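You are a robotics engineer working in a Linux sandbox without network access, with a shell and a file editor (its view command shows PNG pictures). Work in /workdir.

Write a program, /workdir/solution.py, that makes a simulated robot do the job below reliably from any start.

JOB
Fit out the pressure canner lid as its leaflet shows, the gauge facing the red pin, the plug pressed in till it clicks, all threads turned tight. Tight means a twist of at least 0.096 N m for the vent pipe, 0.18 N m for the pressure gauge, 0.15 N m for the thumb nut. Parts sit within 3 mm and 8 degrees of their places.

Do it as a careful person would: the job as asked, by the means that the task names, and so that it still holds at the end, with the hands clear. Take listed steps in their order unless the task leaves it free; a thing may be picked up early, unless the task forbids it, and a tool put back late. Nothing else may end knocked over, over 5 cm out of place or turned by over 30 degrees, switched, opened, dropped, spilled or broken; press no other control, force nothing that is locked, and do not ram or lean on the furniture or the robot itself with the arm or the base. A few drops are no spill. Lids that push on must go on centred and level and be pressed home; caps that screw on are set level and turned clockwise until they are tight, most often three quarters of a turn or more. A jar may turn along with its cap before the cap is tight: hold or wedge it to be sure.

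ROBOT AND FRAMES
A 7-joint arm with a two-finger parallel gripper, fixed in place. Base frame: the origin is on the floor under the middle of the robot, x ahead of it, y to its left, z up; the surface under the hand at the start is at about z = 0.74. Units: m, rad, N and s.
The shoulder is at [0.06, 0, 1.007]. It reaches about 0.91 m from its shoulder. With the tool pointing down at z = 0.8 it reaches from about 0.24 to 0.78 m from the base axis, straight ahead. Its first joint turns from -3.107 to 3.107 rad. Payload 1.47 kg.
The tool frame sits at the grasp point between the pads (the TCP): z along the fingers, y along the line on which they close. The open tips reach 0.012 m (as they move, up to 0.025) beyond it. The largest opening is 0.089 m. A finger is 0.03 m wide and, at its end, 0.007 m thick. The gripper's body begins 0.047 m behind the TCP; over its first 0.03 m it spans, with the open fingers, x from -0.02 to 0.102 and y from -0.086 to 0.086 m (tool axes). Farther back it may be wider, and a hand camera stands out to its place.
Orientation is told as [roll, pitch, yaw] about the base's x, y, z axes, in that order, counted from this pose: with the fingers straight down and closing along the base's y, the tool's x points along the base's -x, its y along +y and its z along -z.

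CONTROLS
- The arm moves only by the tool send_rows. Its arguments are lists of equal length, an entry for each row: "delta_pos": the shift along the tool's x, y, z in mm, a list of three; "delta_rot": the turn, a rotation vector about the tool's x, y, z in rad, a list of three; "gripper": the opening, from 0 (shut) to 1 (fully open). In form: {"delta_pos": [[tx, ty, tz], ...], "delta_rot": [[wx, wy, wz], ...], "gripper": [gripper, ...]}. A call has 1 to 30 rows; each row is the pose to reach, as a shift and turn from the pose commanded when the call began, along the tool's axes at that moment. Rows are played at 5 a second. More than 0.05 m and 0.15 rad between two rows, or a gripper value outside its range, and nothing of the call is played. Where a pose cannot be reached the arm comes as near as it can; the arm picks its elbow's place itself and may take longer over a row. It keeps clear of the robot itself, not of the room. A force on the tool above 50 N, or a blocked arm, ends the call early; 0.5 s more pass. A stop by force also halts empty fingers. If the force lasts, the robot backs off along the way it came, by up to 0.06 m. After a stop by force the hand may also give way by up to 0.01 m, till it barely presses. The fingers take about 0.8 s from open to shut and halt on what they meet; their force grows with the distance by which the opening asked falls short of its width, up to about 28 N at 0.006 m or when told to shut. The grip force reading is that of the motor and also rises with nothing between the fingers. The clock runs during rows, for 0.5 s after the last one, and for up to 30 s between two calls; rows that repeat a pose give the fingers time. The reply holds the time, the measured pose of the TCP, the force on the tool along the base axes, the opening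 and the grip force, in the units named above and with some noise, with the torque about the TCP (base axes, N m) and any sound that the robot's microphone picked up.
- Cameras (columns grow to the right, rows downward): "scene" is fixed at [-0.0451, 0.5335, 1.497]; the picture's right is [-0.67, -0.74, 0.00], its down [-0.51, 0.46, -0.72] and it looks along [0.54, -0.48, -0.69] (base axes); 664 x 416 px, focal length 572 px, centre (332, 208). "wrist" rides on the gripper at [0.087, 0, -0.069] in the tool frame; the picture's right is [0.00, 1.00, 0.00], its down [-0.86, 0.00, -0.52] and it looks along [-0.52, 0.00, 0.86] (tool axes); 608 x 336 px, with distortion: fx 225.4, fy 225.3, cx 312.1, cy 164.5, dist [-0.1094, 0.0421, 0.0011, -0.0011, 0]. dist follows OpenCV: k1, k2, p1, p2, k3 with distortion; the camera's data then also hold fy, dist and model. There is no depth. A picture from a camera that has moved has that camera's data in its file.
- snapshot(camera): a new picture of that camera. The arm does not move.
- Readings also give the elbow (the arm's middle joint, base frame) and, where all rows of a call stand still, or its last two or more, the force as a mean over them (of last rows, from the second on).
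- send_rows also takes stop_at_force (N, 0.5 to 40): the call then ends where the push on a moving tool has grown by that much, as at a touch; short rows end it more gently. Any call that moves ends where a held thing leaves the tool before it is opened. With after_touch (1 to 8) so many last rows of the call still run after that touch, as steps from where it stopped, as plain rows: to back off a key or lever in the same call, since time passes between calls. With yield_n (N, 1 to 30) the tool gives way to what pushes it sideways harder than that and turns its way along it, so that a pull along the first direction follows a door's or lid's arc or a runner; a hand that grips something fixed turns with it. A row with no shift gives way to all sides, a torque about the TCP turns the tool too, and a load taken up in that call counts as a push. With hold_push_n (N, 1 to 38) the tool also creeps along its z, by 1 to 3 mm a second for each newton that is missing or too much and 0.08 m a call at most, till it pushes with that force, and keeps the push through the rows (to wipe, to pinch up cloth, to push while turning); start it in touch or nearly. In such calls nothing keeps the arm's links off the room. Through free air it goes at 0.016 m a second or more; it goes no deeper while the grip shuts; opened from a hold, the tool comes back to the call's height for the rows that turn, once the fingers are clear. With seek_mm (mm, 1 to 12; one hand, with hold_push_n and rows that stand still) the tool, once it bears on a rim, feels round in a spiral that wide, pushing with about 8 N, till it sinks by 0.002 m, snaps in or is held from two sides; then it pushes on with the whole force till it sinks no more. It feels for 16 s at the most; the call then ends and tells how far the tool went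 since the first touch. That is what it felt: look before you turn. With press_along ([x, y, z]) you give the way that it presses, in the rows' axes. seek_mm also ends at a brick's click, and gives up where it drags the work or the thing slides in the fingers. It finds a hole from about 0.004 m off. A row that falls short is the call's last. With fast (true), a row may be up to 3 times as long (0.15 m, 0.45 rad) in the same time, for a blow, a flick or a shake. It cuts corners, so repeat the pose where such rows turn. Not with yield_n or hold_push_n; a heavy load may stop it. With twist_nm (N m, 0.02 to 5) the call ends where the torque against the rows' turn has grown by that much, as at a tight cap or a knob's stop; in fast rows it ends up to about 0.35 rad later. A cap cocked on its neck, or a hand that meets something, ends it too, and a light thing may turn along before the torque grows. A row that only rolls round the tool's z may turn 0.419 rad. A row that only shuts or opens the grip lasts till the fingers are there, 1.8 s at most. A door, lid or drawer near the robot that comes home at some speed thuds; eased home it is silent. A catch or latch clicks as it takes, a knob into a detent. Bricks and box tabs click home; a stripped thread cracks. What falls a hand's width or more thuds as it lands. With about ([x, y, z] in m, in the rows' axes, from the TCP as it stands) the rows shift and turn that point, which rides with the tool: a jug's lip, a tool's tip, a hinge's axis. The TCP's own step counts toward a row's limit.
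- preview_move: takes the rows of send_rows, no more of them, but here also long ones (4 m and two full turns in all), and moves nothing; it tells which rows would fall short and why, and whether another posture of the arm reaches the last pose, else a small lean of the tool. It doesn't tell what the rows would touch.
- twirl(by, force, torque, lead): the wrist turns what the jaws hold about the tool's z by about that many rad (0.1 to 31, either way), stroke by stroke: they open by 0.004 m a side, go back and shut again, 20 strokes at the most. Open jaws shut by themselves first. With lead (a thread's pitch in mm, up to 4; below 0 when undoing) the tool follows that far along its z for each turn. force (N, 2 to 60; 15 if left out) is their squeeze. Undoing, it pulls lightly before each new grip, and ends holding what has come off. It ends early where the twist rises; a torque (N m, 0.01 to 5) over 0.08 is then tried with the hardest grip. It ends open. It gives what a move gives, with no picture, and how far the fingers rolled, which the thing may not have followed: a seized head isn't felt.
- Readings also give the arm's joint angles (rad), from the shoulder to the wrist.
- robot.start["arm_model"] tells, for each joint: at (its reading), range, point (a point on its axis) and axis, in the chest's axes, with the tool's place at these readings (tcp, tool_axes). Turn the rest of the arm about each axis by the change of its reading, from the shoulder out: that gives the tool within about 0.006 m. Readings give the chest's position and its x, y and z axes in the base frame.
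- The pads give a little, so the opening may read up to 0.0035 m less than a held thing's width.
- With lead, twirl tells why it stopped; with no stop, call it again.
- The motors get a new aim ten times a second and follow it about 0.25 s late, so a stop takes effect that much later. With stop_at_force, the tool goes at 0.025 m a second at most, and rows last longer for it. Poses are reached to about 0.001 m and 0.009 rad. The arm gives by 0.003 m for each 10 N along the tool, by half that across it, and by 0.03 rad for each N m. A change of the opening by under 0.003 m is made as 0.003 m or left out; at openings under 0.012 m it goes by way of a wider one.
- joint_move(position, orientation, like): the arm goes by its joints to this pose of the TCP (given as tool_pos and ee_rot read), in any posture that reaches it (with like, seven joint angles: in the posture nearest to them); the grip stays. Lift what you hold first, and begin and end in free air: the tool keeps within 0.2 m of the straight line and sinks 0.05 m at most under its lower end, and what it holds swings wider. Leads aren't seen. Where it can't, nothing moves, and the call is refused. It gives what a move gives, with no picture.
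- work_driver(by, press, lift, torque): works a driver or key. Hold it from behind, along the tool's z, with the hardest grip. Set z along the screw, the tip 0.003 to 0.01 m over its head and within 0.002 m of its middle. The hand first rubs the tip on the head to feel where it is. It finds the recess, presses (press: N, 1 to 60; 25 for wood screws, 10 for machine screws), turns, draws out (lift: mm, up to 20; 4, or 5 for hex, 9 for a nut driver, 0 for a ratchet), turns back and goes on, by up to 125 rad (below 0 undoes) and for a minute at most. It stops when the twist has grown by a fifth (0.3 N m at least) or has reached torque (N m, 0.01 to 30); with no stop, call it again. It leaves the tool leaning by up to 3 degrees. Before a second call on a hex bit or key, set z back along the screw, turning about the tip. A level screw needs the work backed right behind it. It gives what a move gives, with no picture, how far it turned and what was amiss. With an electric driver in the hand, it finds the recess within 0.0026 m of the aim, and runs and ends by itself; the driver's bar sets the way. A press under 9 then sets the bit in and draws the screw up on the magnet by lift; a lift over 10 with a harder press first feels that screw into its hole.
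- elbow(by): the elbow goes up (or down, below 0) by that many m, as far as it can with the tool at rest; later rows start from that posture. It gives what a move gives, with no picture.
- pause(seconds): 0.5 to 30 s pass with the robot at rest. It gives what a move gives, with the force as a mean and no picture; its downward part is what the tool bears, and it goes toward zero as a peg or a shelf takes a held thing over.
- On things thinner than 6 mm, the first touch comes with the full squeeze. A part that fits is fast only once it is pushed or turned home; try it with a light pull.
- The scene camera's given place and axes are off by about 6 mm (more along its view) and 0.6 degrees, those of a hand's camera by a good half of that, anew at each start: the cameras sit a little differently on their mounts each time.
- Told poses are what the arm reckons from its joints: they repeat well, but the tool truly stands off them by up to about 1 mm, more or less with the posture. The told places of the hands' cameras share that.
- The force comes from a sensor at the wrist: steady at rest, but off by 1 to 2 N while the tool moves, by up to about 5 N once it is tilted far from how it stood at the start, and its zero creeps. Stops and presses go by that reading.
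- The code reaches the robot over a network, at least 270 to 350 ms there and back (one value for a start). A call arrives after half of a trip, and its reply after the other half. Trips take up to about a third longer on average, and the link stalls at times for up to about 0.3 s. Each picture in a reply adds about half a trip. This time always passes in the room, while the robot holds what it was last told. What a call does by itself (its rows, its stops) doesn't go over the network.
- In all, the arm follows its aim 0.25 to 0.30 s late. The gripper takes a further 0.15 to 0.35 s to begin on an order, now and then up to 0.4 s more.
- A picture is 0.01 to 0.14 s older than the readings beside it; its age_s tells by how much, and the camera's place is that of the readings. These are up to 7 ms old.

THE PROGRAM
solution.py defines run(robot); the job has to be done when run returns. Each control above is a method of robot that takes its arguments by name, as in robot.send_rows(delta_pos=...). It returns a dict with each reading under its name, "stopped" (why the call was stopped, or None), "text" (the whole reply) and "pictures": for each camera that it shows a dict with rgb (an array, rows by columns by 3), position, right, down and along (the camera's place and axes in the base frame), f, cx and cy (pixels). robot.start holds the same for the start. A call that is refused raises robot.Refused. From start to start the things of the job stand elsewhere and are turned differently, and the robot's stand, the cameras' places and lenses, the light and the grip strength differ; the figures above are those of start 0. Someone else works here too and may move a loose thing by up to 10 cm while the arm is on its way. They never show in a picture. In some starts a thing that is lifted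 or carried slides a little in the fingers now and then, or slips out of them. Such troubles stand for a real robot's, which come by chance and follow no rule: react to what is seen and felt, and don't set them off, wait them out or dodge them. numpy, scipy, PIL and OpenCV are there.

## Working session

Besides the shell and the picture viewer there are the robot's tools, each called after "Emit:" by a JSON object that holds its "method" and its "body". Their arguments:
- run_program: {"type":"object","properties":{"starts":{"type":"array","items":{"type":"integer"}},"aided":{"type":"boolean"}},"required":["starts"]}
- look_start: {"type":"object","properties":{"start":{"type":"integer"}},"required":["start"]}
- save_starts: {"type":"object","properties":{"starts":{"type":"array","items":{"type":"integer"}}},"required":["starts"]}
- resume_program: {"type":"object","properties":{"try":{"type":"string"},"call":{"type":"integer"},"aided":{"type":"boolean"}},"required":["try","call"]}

Start 0 reads:
time: 0.0
tool_pos: [0.4877, -0.2172, 0.9937]
ee_rot: [0.0, 0.0, 0.0]
wrist_force: [0.0, 0.0, 0.0]
moment: [0.0, 0.0, 0.0]
grip_width: 0.0888
gripper_force: 0.1
joint angles: [-0.347, 0.017, -0.122, 1.943, 0.003, 1.182, 2.67]
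elbow: [0.1119, -0.0261, 1.299]
chest position: [-0.0001, 0.0001, 1.0071]
chest axes: [[1.0, 0.0, 0.0], [0.0, 1.0, 0.0], [0.0, 0.0, 1.0]]
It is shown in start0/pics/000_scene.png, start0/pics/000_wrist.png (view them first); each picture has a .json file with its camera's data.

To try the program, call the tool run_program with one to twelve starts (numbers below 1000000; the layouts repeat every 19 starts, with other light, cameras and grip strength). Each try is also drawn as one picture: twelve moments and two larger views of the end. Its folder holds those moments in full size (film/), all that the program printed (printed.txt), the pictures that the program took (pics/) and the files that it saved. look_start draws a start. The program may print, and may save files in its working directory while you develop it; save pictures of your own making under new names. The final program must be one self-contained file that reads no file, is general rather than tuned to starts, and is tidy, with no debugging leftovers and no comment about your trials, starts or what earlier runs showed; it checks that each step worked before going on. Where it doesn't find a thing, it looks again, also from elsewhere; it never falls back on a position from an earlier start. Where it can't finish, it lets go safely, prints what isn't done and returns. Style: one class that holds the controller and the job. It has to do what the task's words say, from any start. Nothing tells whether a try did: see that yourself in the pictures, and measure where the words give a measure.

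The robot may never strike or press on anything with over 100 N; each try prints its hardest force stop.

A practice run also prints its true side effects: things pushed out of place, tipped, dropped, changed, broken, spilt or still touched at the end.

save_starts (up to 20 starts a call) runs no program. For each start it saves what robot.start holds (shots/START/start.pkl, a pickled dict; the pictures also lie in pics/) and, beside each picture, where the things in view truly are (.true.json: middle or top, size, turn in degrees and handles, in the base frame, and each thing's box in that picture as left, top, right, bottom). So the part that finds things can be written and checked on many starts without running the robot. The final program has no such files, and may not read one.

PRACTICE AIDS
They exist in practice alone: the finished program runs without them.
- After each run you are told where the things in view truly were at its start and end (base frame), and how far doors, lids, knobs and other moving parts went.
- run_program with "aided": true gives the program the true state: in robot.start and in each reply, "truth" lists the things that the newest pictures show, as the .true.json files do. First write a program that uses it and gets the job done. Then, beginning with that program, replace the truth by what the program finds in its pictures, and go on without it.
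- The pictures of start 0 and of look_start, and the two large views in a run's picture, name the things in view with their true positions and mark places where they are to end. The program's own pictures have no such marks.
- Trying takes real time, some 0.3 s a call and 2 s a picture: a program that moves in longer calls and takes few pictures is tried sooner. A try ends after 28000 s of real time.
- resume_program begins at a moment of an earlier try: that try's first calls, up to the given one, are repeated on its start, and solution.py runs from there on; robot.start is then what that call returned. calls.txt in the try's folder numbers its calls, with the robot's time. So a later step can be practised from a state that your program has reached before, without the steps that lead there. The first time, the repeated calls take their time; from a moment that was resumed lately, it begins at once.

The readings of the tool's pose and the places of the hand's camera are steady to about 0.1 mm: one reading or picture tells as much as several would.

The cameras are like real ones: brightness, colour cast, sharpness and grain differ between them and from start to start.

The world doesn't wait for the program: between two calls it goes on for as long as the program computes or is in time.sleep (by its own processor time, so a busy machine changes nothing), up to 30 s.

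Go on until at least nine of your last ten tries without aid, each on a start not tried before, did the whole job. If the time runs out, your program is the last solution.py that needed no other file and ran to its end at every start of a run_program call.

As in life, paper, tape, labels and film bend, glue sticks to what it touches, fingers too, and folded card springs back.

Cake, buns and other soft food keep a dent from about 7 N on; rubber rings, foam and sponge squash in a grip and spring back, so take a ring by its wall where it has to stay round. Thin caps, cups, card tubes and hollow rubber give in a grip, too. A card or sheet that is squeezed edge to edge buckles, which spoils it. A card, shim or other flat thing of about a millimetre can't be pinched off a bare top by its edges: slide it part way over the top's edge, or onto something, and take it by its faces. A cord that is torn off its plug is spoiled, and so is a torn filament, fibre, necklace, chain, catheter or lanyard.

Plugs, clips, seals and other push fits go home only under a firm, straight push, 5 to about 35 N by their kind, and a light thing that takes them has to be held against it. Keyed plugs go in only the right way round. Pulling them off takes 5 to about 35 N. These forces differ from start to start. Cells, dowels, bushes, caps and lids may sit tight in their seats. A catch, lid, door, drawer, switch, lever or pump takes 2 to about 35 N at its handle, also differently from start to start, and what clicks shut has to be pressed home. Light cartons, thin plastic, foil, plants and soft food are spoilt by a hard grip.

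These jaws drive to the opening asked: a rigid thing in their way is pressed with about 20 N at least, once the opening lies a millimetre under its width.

```bash
cd /workdir; ls -laR . | head -50; cat start0/pics/*.json; nproc; free -g; python3 -V; python3 -c "import cv2, scipy, numpy; print(cv2.__version__, scipy.__version__, numpy.__version__)"
```

```text
.:
total 16
drwxr-xr-x  4 agent agent 4096 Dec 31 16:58 .
drwxr-xr-x 22 root  root  4096 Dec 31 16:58 ..
drwxr-xr-x  2 agent agent 4096 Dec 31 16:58 pics
drwxr-xr-x  3 agent agent 4096 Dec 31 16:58 start0

./pics:
total 8
drwxr-xr-x 2 agent agent 4096 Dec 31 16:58 .
drwxr-xr-x 4 agent agent 4096 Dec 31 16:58 ..

./start0:
total 12
drwxr-xr-x 3 agent agent 4096 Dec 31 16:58 .
drwxr-xr-x 4 agent agent 4096 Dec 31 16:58 ..
drwxr-xr-x 2 agent agent 4096 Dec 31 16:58 pics

./start0/pics:
total 784
drwxr-xr-x 2 agent agent   4096 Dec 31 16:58 .
drwxr-xr-x 3 agent agent   4096 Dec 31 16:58 ..
-rw-r--r-- 1 agent agent    197 Jan  1  1970 000_scene.json
-rw-r--r-- 1 agent agent 466503 Jan  1  1970 000_scene.png
-rw-r--r-- 1 agent agent    275 Jan  1  1970 000_wrist.json
-rw-r--r-- 1 agent agent 319009 Jan  1  1970 000_wrist.png
{"position": [-0.0451, 0.5335, 1.497], "right": [-0.6695, -0.7428, 0.0], "down": [-0.5132, 0.4625, -0.723], "along": [0.537, -0.4841, -0.6908], "f": 571.5, "cx": 332.0, "cy": 208.0, "age_s": 0.111}{"position": [0.4018, -0.2168, 1.0633], "right": [-0.0004, 1.0, 0.0001], "down": [0.8561, 0.0003, 0.5168], "along": [0.5168, 0.0003, -0.8561], "f": 225.4, "cx": 312.1, "cy": 164.5, "fy": 225.3, "dist": [-0.1094, 0.0421, 0.0011, -0.0011, 0], "model": "radial", "age_s": 0.035}2
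               total        used        free      shared  buff/cache   available
Mem:               3           0           3           0           0           3
Swap:              0           0           0
Python 3.13.15
4.12.0 1.16.1 2.3.5
```

View /workdir/start0/pics/000_scene.png

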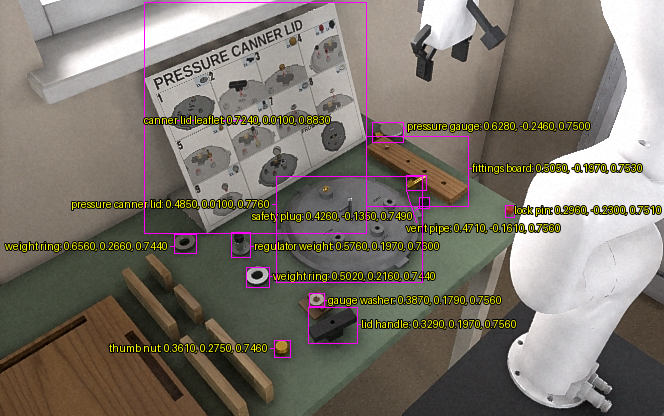

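View /workdir/start0/pics/000_wrist.png

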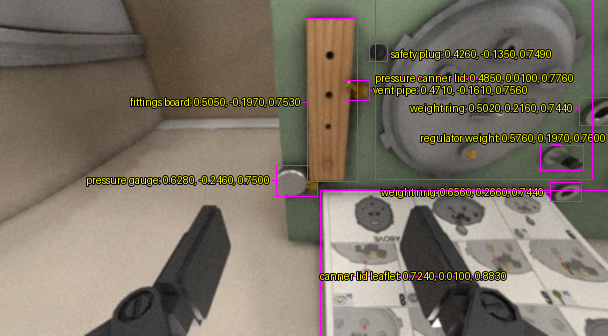

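Emit:
{"method": "save_starts", "body": {"starts": [0,1,2,3,4,5,6,7,8,9,10,11,12,13,14,15,16,17,18]}}

```text
shots/0: start.pkl, pics/000_scene.true.json, pics/000_wrist.true.json
shots/1: start.pkl, pics/000_scene.true.json, pics/000_wrist.true.json
shots/2: start.pkl, pics/000_scene.true.json, pics/000_wrist.true.json
shots/3: start.pkl, pics/000_scene.true.json, pics/000_wrist.true.json
shots/4: start.pkl, pics/000_scene.true.json, pics/000_wrist.true.json
shots/5: start.pkl, pics/000_scene.true.json, pics/000_wrist.true.json
shots/6: start.pkl, pics/000_scene.true.json, pics/000_wrist.true.json
shots/7: start.pkl, pics/000_scene.true.json, pics/000_wrist.true.json
shots/8: start.pkl, pics/000_scene.true.json, pics/000_wrist.true.json
shots/9: start.pkl, pics/000_scene.true.json, pics/000_wrist.true.json
shots/10: start.pkl, pics/000_scene.true.json, pics/000_wrist.true.json
shots/11: start.pkl, pics/000_scene.true.json, pics/000_wrist.true.json
shots/12: start.pkl, pics/000_scene.true.json, pics/000_wrist.true.json
shots/13: start.pkl, pics/000_scene.true.json, pics/000_wrist.true.json
shots/14: start.pkl, pics/000_scene.true.json, pics/000_wrist.true.json
shots/15: start.pkl, pics/000_scene.true.json, pics/000_wrist.true.json
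shots/16: start.pkl, pics/000_scene.true.json, pics/000_wrist.true.json
shots/17: start.pkl, pics/000_scene.true.json, pics/000_wrist.true.json
shots/18: start.pkl, pics/000_scene.true.json, pics/000_wrist.true.json
```

```bash
cd /workdir; ls -R shots/0; cat shots/0/pics/000_scene.true.json; echo; python3 -c "
import pickle
d=pickle.load(open('shots/0/start.pkl','rb'))
for k,v in d.items():
    if k=='pictures':
        for c,p in v.items(): print(c,{a:(b if a!='rgb' else b.shape) for a,b in p.items()})
    else: print(k,':',v)
"
```

```text
shots/0:
pics
start.pkl

shots/0/pics:
000_scene.json
000_scene.png
000_scene.true.json
000_wrist.json
000_wrist.png
000_wrist.true.json
{"time_s": 0.0, "things": [{"name": "lid handle", "centre": [0.329, 0.197, 0.756], "size": [0.076, 0.022, 0.032], "yaw": -102.0, "tilt": 0, "foot_top_z": [0.74, 0.772], "box": [308, 307, 357, 343]}, {"name": "lock pin", "centre": [0.296, -0.23, 0.751], "size": [0.015, 0.015, 0.022], "yaw": -100.0, "tilt": 0, "foot_top_z": [0.74, 0.762], "box": [505, 205, 514, 217]}, {"name": "regulator weight", "centre": [0.576, 0.197, 0.76], "size": [0.034, 0.032, 0.04], "yaw": -35.0, "tilt": 0, "foot_top_z": [0.74, 0.78], "box": [231, 232, 250, 257]}, {"name": "weight ring", "centre": [0.502, 0.216, 0.744], "size": [0.038, 0.038, 0.009], "yaw": 10.0, "tilt": 0, "foot_top_z": [0.74, 0.749], "box": [246, 267, 269, 287]}, {"name": "weight ring", "centre": [0.656, 0.266, 0.744], "size": [0.038, 0.038, 0.009], "yaw": 141.0, "tilt": 0, "foot_top_z": [0.74, 0.749], "box": [174, 234, 196, 253]}, {"name": "gauge washer", "centre": [0.387, 0.179, 0.756], "size": [0.024, 0.023, 0.003], "yaw": -93.0, "tilt": 0, "foot_top_z": [0.755, 0.758], "box": [309, 293, 324, 306]}, {"name": "thumb nut", "centre": [0.361, 0.275, 0.746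], "size": [0.024, 0.024, 0.013], "yaw": -141.0, "tilt": 0, "foot_top_z": [0.74, 0.753], "box": [274, 340, 290, 357]}, {"name": "safety plug", "centre": [0.426, -0.135, 0.749], "size": [0.02, 0.02, 0.019], "yaw": -38.0, "tilt": 180, "foot_top_z": [0.74, 0.759], "box": [419, 197, 429, 208]}, {"name": "vent pipe", "centre": [0.471, -0.161, 0.756], "size": [0.022, 0.019, 0.042], "yaw": -34.0, "tilt": 56, "foot_top_z": [0.737, 0.776], "box": [406, 175, 426, 190]}, {"name": "pressure gauge", "centre": [0.628, -0.246, 0.75], "size": [0.052, 0.02, 0.069], "yaw": -14.0, "tilt": 90, "foot_top_z": [0.74, 0.76], "box": [372, 122, 403, 142]}, {"name": "fittings board", "centre": [0.505, -0.197, 0.753], "size": [0.056, 0.23, 0.027], "yaw": -89.0, "tilt": 0, "foot_top_z": [0.74, 0.767], "box": [366, 136, 468, 206]}, {"name": "pressure canner lid", "centre": [0.485, 0.01, 0.776], "size": [0.26, 0.278, 0.072], "yaw": -90.0, "tilt": 0, "foot_top_z": [0.74, 0.812], "box": [276, 176, 422, 282]}, {"name": "canner lid leaflet", "centre": [0.724, 0.01, 0.883], "size": [0.42, 0.145, 0.287], "yaw": -90.0, "tilt": 0, "foot_top_z": [0.74, 1.027], "box": [144, 2, 366, 233]}]}
stopped : None
text : time: 0.0
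tool_pos: [0.4877, -0.2172, 0.9937]
ee_rot: [0.0, 0.0, 0.0]
wrist_force: [0.0, 0.0, 0.0]
moment: [0.0, 0.0, 0.0]
grip_width: 0.0888
gripper_force: 0.1
joint angles: [-0.347, 0.017, -0.122, 1.943, 0.003, 1.182, 2.67]
elbow: [0.1119, -0.0261, 1.299]
chest position: [-0.0001, 0.0001, 1.0071]
chest axes: [[1.0, 0.0, 0.0], [0.0, 1.0, 0.0], [0.0, 0.0, 1.0]]
time : 0.0
tool_pos : [0.4877, -0.2172, 0.9937]
ee_rot : [0.0, 0.0, 0.0]
wrist_force : [0.0, 0.0, 0.0]
moment : [0.0, 0.0, 0.0]
grip_width : 0.0888
gripper_force : 0.1
joint angles : [-0.347, 0.017, -0.122, 1.943, 0.003, 1.182, 2.67]
elbow : [0.1119, -0.0261, 1.299]
chest position : [-0.0001, 0.0001, 1.0071]
chest axes : [[1.0, 0.0, 0.0], [0.0, 1.0, 0.0], [0.0, 0.0, 1.0]]
scene {'position': array([-0.0451,  0.5335,  1.497 ]), 'right': array([-0.6695, -0.7428,  0.    ]), 'down': array([-0.5132,  0.4625, -0.723 ]), 'along': array([ 0.537 , -0.4841, -0.6908]), 'f': 571.5, 'cx': 332.0, 'cy': 208.0, 'age_s': 0.111, 'rgb': (416, 664, 3)}
wrist {'position': array([ 0.4018, -0.2168,  1.0633]), 'right': array([-4.e-04,  1.e+00,  1.e-04]), 'down': array([8.561e-01, 3.000e-04, 5.168e-01]), 'along': array([ 5.168e-01,  3.000e-04, -8.561e-01]), 'f': 225.4, 'cx': 312.1, 'cy': 164.5, 'fy': 225.3, 'dist': array([-0.1094,  0.0421,  0.0011, -0.0011,  0.    ]), 'model': 'radial', 'age_s': 0.035, 'rgb': (336, 608, 3)}
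arm_model : {'at': [-0.34784, 0.01745, -0.12287, 1.94308, 0.00279, 1.18141, 2.66983], 'range': [[-3.05433, 3.05433], [-2.02458, 2.05949], [-3.05433, 3.05433], [-0.05236, 3.15905], [-3.05433, 3.05433], [-1.65806, 3.10669], [-3.05433, 3.05433]], 'point': [[0.06, 0.0, 0.0], [0.06, 0.0, 0.0], [0.0648, -0.0017, 0.293], [0.1116, -0.0256, 0.292], [0.4201, -0.1828, 0.2336], [0.4201, -0.1828, 0.2336], [0.4878, -0.2172, 0.1366]], 'axis': [[0.0, 0.0, 1.0], [0.3409, 0.9401, 0.0], [0.0165, -0.006, 0.9998], [0.4536, 0.8912, -0.0021], [0.824, -0.4204, -0.3799], [0.4546, 0.8907, 0.0005], [-0.0002, 0.0006, -1.0]], 'slides': [False, False, False, False, False, False, False], 'tcp': [0.4878, -0.2172, -0.0132], 'tool_axes': [[-1.0, 0.0001, 0.0002], [0.0001, 1.0, 0.0006], [-0.0002, 0.0006, -1.0]]}
```

```bash
cd /workdir; mkdir -p tmp; cat > tools.py <<'EOF'
import pickle, json, numpy as np, cv2
def load(s):
    d=pickle.load(open(f'shots/{s}/start.pkl','rb'))
    t=json.load(open(f'shots/{s}/pics/000_scene.true.json'))['things']
    return d,t
EOF
python3 -c "
from tools import *
d,t=load(0)
im=cv2.imread('shots/0/pics/000_scene.png')
cv2.imwrite('tmp/a.png',cv2.resize(im[0:240,130:380],None,fx=5,fy=5,interpolation=cv2.INTER_CUBIC))
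ims=[cv2.imread(f'shots/{s}/pics/000_scene.png') for s in range(1,10)]
cv2.imwrite('tmp/b.png',np.vstack([np.hstack(ims[i*3:i*3+3]) for i in range(3)]))
ims=[cv2.imread(f'shots/{s}/pics/000_scene.png') for s in range(10,19)]
cv2.imwrite('tmp/c.png',np.vstack([np.hstack(ims[i*3:i*3+3]) for i in range(3)]))
for s in range(19):
    d,t=load(s)
    print(s,d['tool_pos'],d['ee_rot'],d['pictures']['scene']['position'],d['chest position'])
    for o in t: print('   ',o['name'],o['centre'],o['size'],o['yaw'],o['tilt'],o['foot_top_z'])
" > tmp/all.txt; head -120 tmp/all.txt
```

```text
0 [0.4877, -0.2172, 0.9937] [0.0, 0.0, 0.0] [-0.0451  0.5335  1.497 ] [-0.0001, 0.0001, 1.0071]
    lid handle [0.329, 0.197, 0.756] [0.076, 0.022, 0.032] -102.0 0 [0.74, 0.772]
    lock pin [0.296, -0.23, 0.751] [0.015, 0.015, 0.022] -100.0 0 [0.74, 0.762]
    regulator weight [0.576, 0.197, 0.76] [0.034, 0.032, 0.04] -35.0 0 [0.74, 0.78]
    weight ring [0.502, 0.216, 0.744] [0.038, 0.038, 0.009] 10.0 0 [0.74, 0.749]
    weight ring [0.656, 0.266, 0.744] [0.038, 0.038, 0.009] 141.0 0 [0.74, 0.749]
    gauge washer [0.387, 0.179, 0.756] [0.024, 0.023, 0.003] -93.0 0 [0.755, 0.758]
    thumb nut [0.361, 0.275, 0.746] [0.024, 0.024, 0.013] -141.0 0 [0.74, 0.753]
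    safety plug [0.426, -0.135, 0.749] [0.02, 0.02, 0.019] -38.0 180 [0.74, 0.759]
    vent pipe [0.471, -0.161, 0.756] [0.022, 0.019, 0.042] -34.0 56 [0.737, 0.776]
    pressure gauge [0.628, -0.246, 0.75] [0.052, 0.02, 0.069] -14.0 90 [0.74, 0.76]
    fittings board [0.505, -0.197, 0.753] [0.056, 0.23, 0.027] -89.0 0 [0.74, 0.767]
    pressure canner lid [0.485, 0.01, 0.776] [0.26, 0.278, 0.072] -90.0 0 [0.74, 0.812]
    canner lid leaflet [0.724, 0.01, 0.883] [0.42, 0.145, 0.287] -90.0 0 [0.74, 1.027]
1 [0.4307, 0.3157, 1.0041] [0.0, 0.0, 0.0] [-0.1866  0.6789  1.4182] [-0.0001, -0.0, 1.007]
    lid handle [0.236, 0.555, 0.756] [0.076, 0.022, 0.032] -117.0 0 [0.74, 0.772]
    lock pin [0.738, 0.315, 0.751] [0.015, 0.015, 0.022] 21.0 0 [0.74, 0.762]
    regulator weight [0.407, 0.242, 0.76] [0.034, 0.032, 0.04] 135.0 0 [0.74, 0.78]
    weight ring [0.41, 0.61, 0.744] [0.038, 0.038, 0.009] 174.0 0 [0.74, 0.749]
    weight ring [0.254, 0.396, 0.744] [0.038, 0.038, 0.009] -136.0 0 [0.74, 0.749]
    gauge washer [0.349, 0.575, 0.756] [0.024, 0.023, 0.003] -50.0 0 [0.755, 0.758]
    thumb nut [0.288, 0.338, 0.746] [0.024, 0.024, 0.013] 116.0 0 [0.74, 0.753]
    safety plug [0.518, 0.187, 0.749] [0.02, 0.02, 0.019] -98.0 0 [0.74, 0.759]
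    vent pipe [0.62, 0.331, 0.755] [0.022, 0.019, 0.042] -19.0 66 [0.738, 0.772]
    pressure gauge [0.586, 0.165, 0.757] [0.052, 0.02, 0.069] -115.0 77 [0.732, 0.782]
    pressure canner lid [0.477, 0.421, 0.776] [0.26, 0.278, 0.072] -45.0 0 [0.74, 0.812]
    fittings board [0.628, 0.289, 0.753] [0.056, 0.23, 0.027] -47.0 0 [0.74, 0.767]
    washer rest [0.349, 0.575, 0.747] [0.044, 0.044, 0.015] -50.0 0 [0.74, 0.755]
    canner lid leaflet [0.618, 0.609, 0.883] [0.42, 0.145, 0.287] -46.0 0 [0.74, 1.027]
    long rail [0.17, 0.58, 0.762] [0.014, 0.15, 0.045] -45.0 0 [0.74, 0.785]
2 [0.4405, 0.1403, 1.0208] [0.002, 0.0, 0.0] [-0.226   0.5387  1.4724] [-0.0001, -0.0001, 1.0069]
    lid handle [0.222, 0.49, 0.756] [0.076, 0.022, 0.032] -109.0 0 [0.74, 0.772]
    lock pin [0.553, 0.097, 0.751] [0.015, 0.015, 0.022] 123.0 0 [0.74, 0.762]
    regulator weight [0.449, 0.672, 0.76] [0.034, 0.032, 0.04] 180.0 0 [0.74, 0.78]
    weight ring [0.371, 0.599, 0.744] [0.038, 0.038, 0.009] 46.0 0 [0.74, 0.749]
    weight ring [0.441, 0.564, 0.744] [0.038, 0.038, 0.009] 101.0 0 [0.74, 0.749]
    gauge washer [0.327, 0.476, 0.756] [0.024, 0.023, 0.003] -58.0 0 [0.755, 0.758]
    thumb nut [0.229, 0.406, 0.746] [0.024, 0.024, 0.013] -168.0 0 [0.74, 0.753]
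    safety plug [0.634, 0.284, 0.749] [0.02, 0.02, 0.019] 106.0 0 [0.74, 0.759]
    vent pipe [0.362, 0.286, 0.75] [0.022, 0.019, 0.042] 34.0 90 [0.74, 0.759]
    pressure gauge [0.579, 0.199, 0.768] [0.052, 0.02, 0.069] 103.0 90 [0.758, 0.778]
    pressure canner lid [0.513, 0.385, 0.776] [0.26, 0.278, 0.072] -45.0 0 [0.74, 0.812]
    fittings board [0.676, 0.254, 0.753] [0.056, 0.23, 0.027] -46.0 0 [0.74, 0.767]
    washer rest [0.327, 0.476, 0.747] [0.044, 0.044, 0.015] -58.0 0 [0.74, 0.755]
3 [0.2616, 0.4162, 1.0708] [0.0, 0.0, 0.0] [ 0.5332 -0.2303  1.4651] [-0.0001, 0.0001, 1.007]
    lid handle [0.252, 0.54, 0.756] [0.076, 0.022, 0.032] -29.0 0 [0.74, 0.772]
    lock pin [0.237, 0.316, 0.751] [0.015, 0.015, 0.022] 105.0 0 [0.74, 0.762]
    regulator weight [0.21, 0.608, 0.76] [0.034, 0.032, 0.04] -157.0 0 [0.74, 0.78]
    weight ring [0.343, 0.718, 0.744] [0.038, 0.038, 0.009] -152.0 0 [0.74, 0.749]
    weight ring [0.333, 0.624, 0.744] [0.038, 0.038, 0.009] -115.0 0 [0.74, 0.749]
    gauge washer [0.179, 0.464, 0.756] [0.024, 0.023, 0.003] -43.0 0 [0.755, 0.758]
    thumb nut [0.271, 0.596, 0.746] [0.024, 0.024, 0.013] 124.0 0 [0.74, 0.753]
    safety plug [0.275, 0.291, 0.749] [0.02, 0.02, 0.019] 90.0 0 [0.74, 0.759]
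    vent pipe [0.544, 0.183, 0.75] [0.022, 0.019, 0.042] 128.0 90 [0.74, 0.759]
    pressure gauge [0.51, 0.245, 0.768] [0.052, 0.02, 0.069] 26.0 90 [0.758, 0.778]
    washer rest [0.179, 0.464, 0.747] [0.044, 0.044, 0.015] -43.0 0 [0.74, 0.755]
    pressure canner lid [0.407, 0.421, 0.776] [0.26, 0.278, 0.072] -45.0 0 [0.74, 0.812]
    long rail [0.099, 0.58, 0.762] [0.014, 0.15, 0.045] -45.0 0 [0.74, 0.785]
    short rail [0.196, 0.677, 0.762] [0.014, 0.06, 0.045] -45.0 0 [0.74, 0.785]
    long rail [0.067, 0.612, 0.762] [0.014, 0.15, 0.045] -45.0 0 [0.74, 0.785]
    canner lid leaflet [0.587, 0.568, 0.883] [0.42, 0.145, 0.287] -46.0 0 [0.74, 1.027]
4 [0.4574, -0.146, 1.0003] [0.0, 0.0, 0.0] [0.2203 0.6853 1.4536] [0.0002, -0.0002, 1.007]
    lid handle [0.502, 0.192, 0.756] [0.076, 0.022, 0.032] -131.0 0 [0.74, 0.772]
    lock pin [0.668, -0.232, 0.751] [0.015, 0.015, 0.022] 26.0 0 [0.74, 0.762]
    regulator weight [0.345, 0.283, 0.76] [0.034, 0.032, 0.04] -4.0 0 [0.74, 0.78]
    weight ring [0.293, 0.188, 0.744] [0.038, 0.038, 0.009] -150.0 0 [0.74, 0.749]
    weight ring [0.594, 0.229, 0.744] [0.038, 0.038, 0.009] 165.0 0 [0.74, 0.749]
    gauge washer [0.38, 0.213, 0.756] [0.024, 0.023, 0.003] -123.0 0 [0.755, 0.758]
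    thumb nut [0.533, 0.301, 0.746] [0.024, 0.024, 0.013] -158.0 0 [0.74, 0.753]
    safety plug [0.487, -0.25, 0.749] [0.02, 0.02, 0.019] 158.0 0 [0.74, 0.759]
    vent pipe [0.542, -0.241, 0.75] [0.022, 0.019, 0.042] 66.0 90 [0.735, 0.764]
    pressure gauge [0.514, -0.185, 0.768] [0.052, 0.02, 0.069] -165.0 90 [0.758, 0.778]
    fittings board [0.505, -0.19, 0.753] [0.056, 0.23, 0.027] -90.0 0 [0.74, 0.767]
    pressure canner lid [0.485, 0.01, 0.776] [0.26, 0.278, 0.072] -90.0 0 [0.74, 0.812]
    canner lid leaflet [0.724, 0.01, 0.883] [0.42, 0.145, 0.287] -90.0 0 [0.74, 1.027]
    washer rest [0.38, 0.213, 0.747] [0.044, 0.044, 0.015] -123.0 0 [0.74, 0.755]
5 [0.1754, 0.338, 1.0228] [-0.002, 0.0, 0.001] [ 0.5242 -0.4931  1.7056] [0.0001, -0.0001, 1.0069]
    lid handle [0.323, 0.565, 0.756] [0.076, 0.022, 0.032] 43.0 0 [0.74, 0.772]
    lock pin [0.673, 0.345, 0.751] [0.015, 0.015, 0.022] 18.0 0 [0.74, 0.762]
    regulator weight [0.191, 0.52, 0.76] [0.034, 0.032, 0.04] 152.0 0 [0.74, 0.78]
    weight ring [0.102, 0.485, 0.744] [0.038, 0.038, 0.009] -26.0 0 [0.74, 0.749]
    weight ring [0.285, 0.632, 0.744] [0.038, 0.038, 0.009] 34.0 0 [0.74, 0.749]
    gauge washer [0.154, 0.425, 0.756] [0.024, 0.023, 0.003] -65.0 0 [0.755, 0.758]
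    thumb nut [0.149, 0.559, 0.746] [0.024, 0.024, 0.013] 75.0 0 [0.74, 0.753]
    safety plug [0.478, 0.298, 0.749] [0.02, 0.02, 0.019] 125.0 180 [0.74, 0.759]
    vent pipe [0.629, 0.269, 0.75] [0.022, 0.019, 0.042] 74.0 90 [0.74, 0.759]
    pressure gauge [0.583, 0.315, 0.792] [0.052, 0.02, 0.069] -45.0 0 [0.758, 0.827]
    washer rest [0.154, 0.425, 0.747] [0.044, 0.044, 0.015] -65.0 0 [0.74, 0.755]
    pressure canner lid [0.371, 0.385, 0.776] [0.26, 0.278, 0.072] -45.0 0 [0.74, 0.812]
    long rail [0.064, 0.544, 0.762] [0.014, 0.15, 0.045] -45.0 0 [0.74, 0.785]
    long rail [0.032, 0.576, 0.762] [0.014, 0.15, 0.045] -45.0 0 [0.74, 0.785]
    short rail [0.16, 0.641, 0.762] [0.014, 0.06, 0.045] -45.0 0 [0.74, 0.785]
6 [0.3828, 0.3163, 1.0021] [0.002, 0.0, 0.0] [ 0.1259 -0.4742  1.5003] [0.0001, 0.0001, 1.0072]
    lid handle [0.597, 0.345, 0.756] [0.076, 0.022, 0.032] -10.0 0 [0.74, 0.772]
    lock pin [0.313, -0.039, 0.751] [0.015, 0.015, 0.022] -79.0 0 [0.74, 0.762]
    regulator weight [0.472, 0.261, 0.76] [0.034, 0.032, 0.04] 3.0 0 [0.74, 0.78]
    weight ring [0.534, 0.253, 0.744] [0.038, 0.038, 0.009] -172.0 0 [0.74, 0.749]
    weight ring [0.486, 0.333, 0.744] [0.038, 0.038, 0.009] -85.0 0 [0.74, 0.749]
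    gauge washer [0.373, 0.273, 0.756] [0.024, 0.023, 0.003] -62.0 0 [0.755, 0.758]
    thumb nut [0.336, 0.345, 0.746] [0.024, 0.024, 0.013] 48.0 0 [0.74, 0.753]
    safety plug [0.604, -0.128, 0.749] [0.02, 0.02, 0.019] -32.0 0 [0.74, 0.759]
    vent pipe [0.487, -0.081, 0.75] [0.022, 0.019, 0.042] -103.0 90 [0.74, 0.759]
    pressure gauge [0.311, -0.115, 0.76] [0.052, 0.02, 0.069] -133.0 108 [0.738, 0.781]
    long rail [0.38, 0.39, 0.762] [0.014, 0.15, 0.045] -90.0 0 [0.74, 0.785]
    washer rest [0.373, 0.273, 0.747] [0.044, 0.044, 0.015] -62.0 0 [0.74, 0.755]
    long rail [0.38, 0.435, 0.762] [0.014, 0.15, 0.045] -90.0 0 [0.74, 0.785]
    short rail [0.517, 0.39, 0.762] [0.014, 0.06, 0.045] -90.0 0 [0.74, 0.785]
    long rail [0.562, 0.435, 0.762] [0.014, 0.15, 0.045] -90.0 0 [0.74, 0.785]
    short rail [0.608, 0.39, 0.762] [0.014, 0.06, 0.045] -90.0 0 [0.74, 0.785]
7 [0.4615, 0.1978, 1.0088] [0.0, 0.002, 0.002] [-0.3998  0.4246  1.349 ] [0.0001, -0.0001, 1.0071]
    lid handle [0.272, 0.694, 0.756] [0.076, 0.022, 0.032] 48.0 0 [0.74, 0.772]
    lock pin [0.462, 0.323, 0.751] [0.015, 0.015, 0.022] 108.0 0 [0.74, 0.762]
    regulator weight [0.114, 0.573, 0.76] [0.034, 0.032, 0.04] -6.0 0 [0.74, 0.78]
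    weight ring [0.139, 0.468, 0.744] [0.038, 0.038, 0.009] 80.0 0 [0.74, 0.749]
    weight ring [0.218, 0.61, 0.744] [0.038, 0.038, 0.009] 83.0 0 [0.74, 0.749]
    gauge washer [0.185, 0.532, 0.756] [0.024, 0.023, 0.003] -50.0 0 [0.755, 0.758]
    thumb nut [0.198, 0.686, 0.746] [0.024, 0.024, 0.013] 177.0 0 [0.74, 0.753]
    safety plug [0.586, 0.316, 0.749] [0.02, 0.02, 0.019] -56.0 0 [0.74, 0.759]
    vent pipe [0.396, 0.219, 0.75] [0.022, 0.019, 0.042] -33.0 90 [0.74, 0.759]
    pressure gauge [0.627, 0.337, 0.75] [0.052, 0.02, 0.069] 179.0 90 [0.74, 0.76]
```

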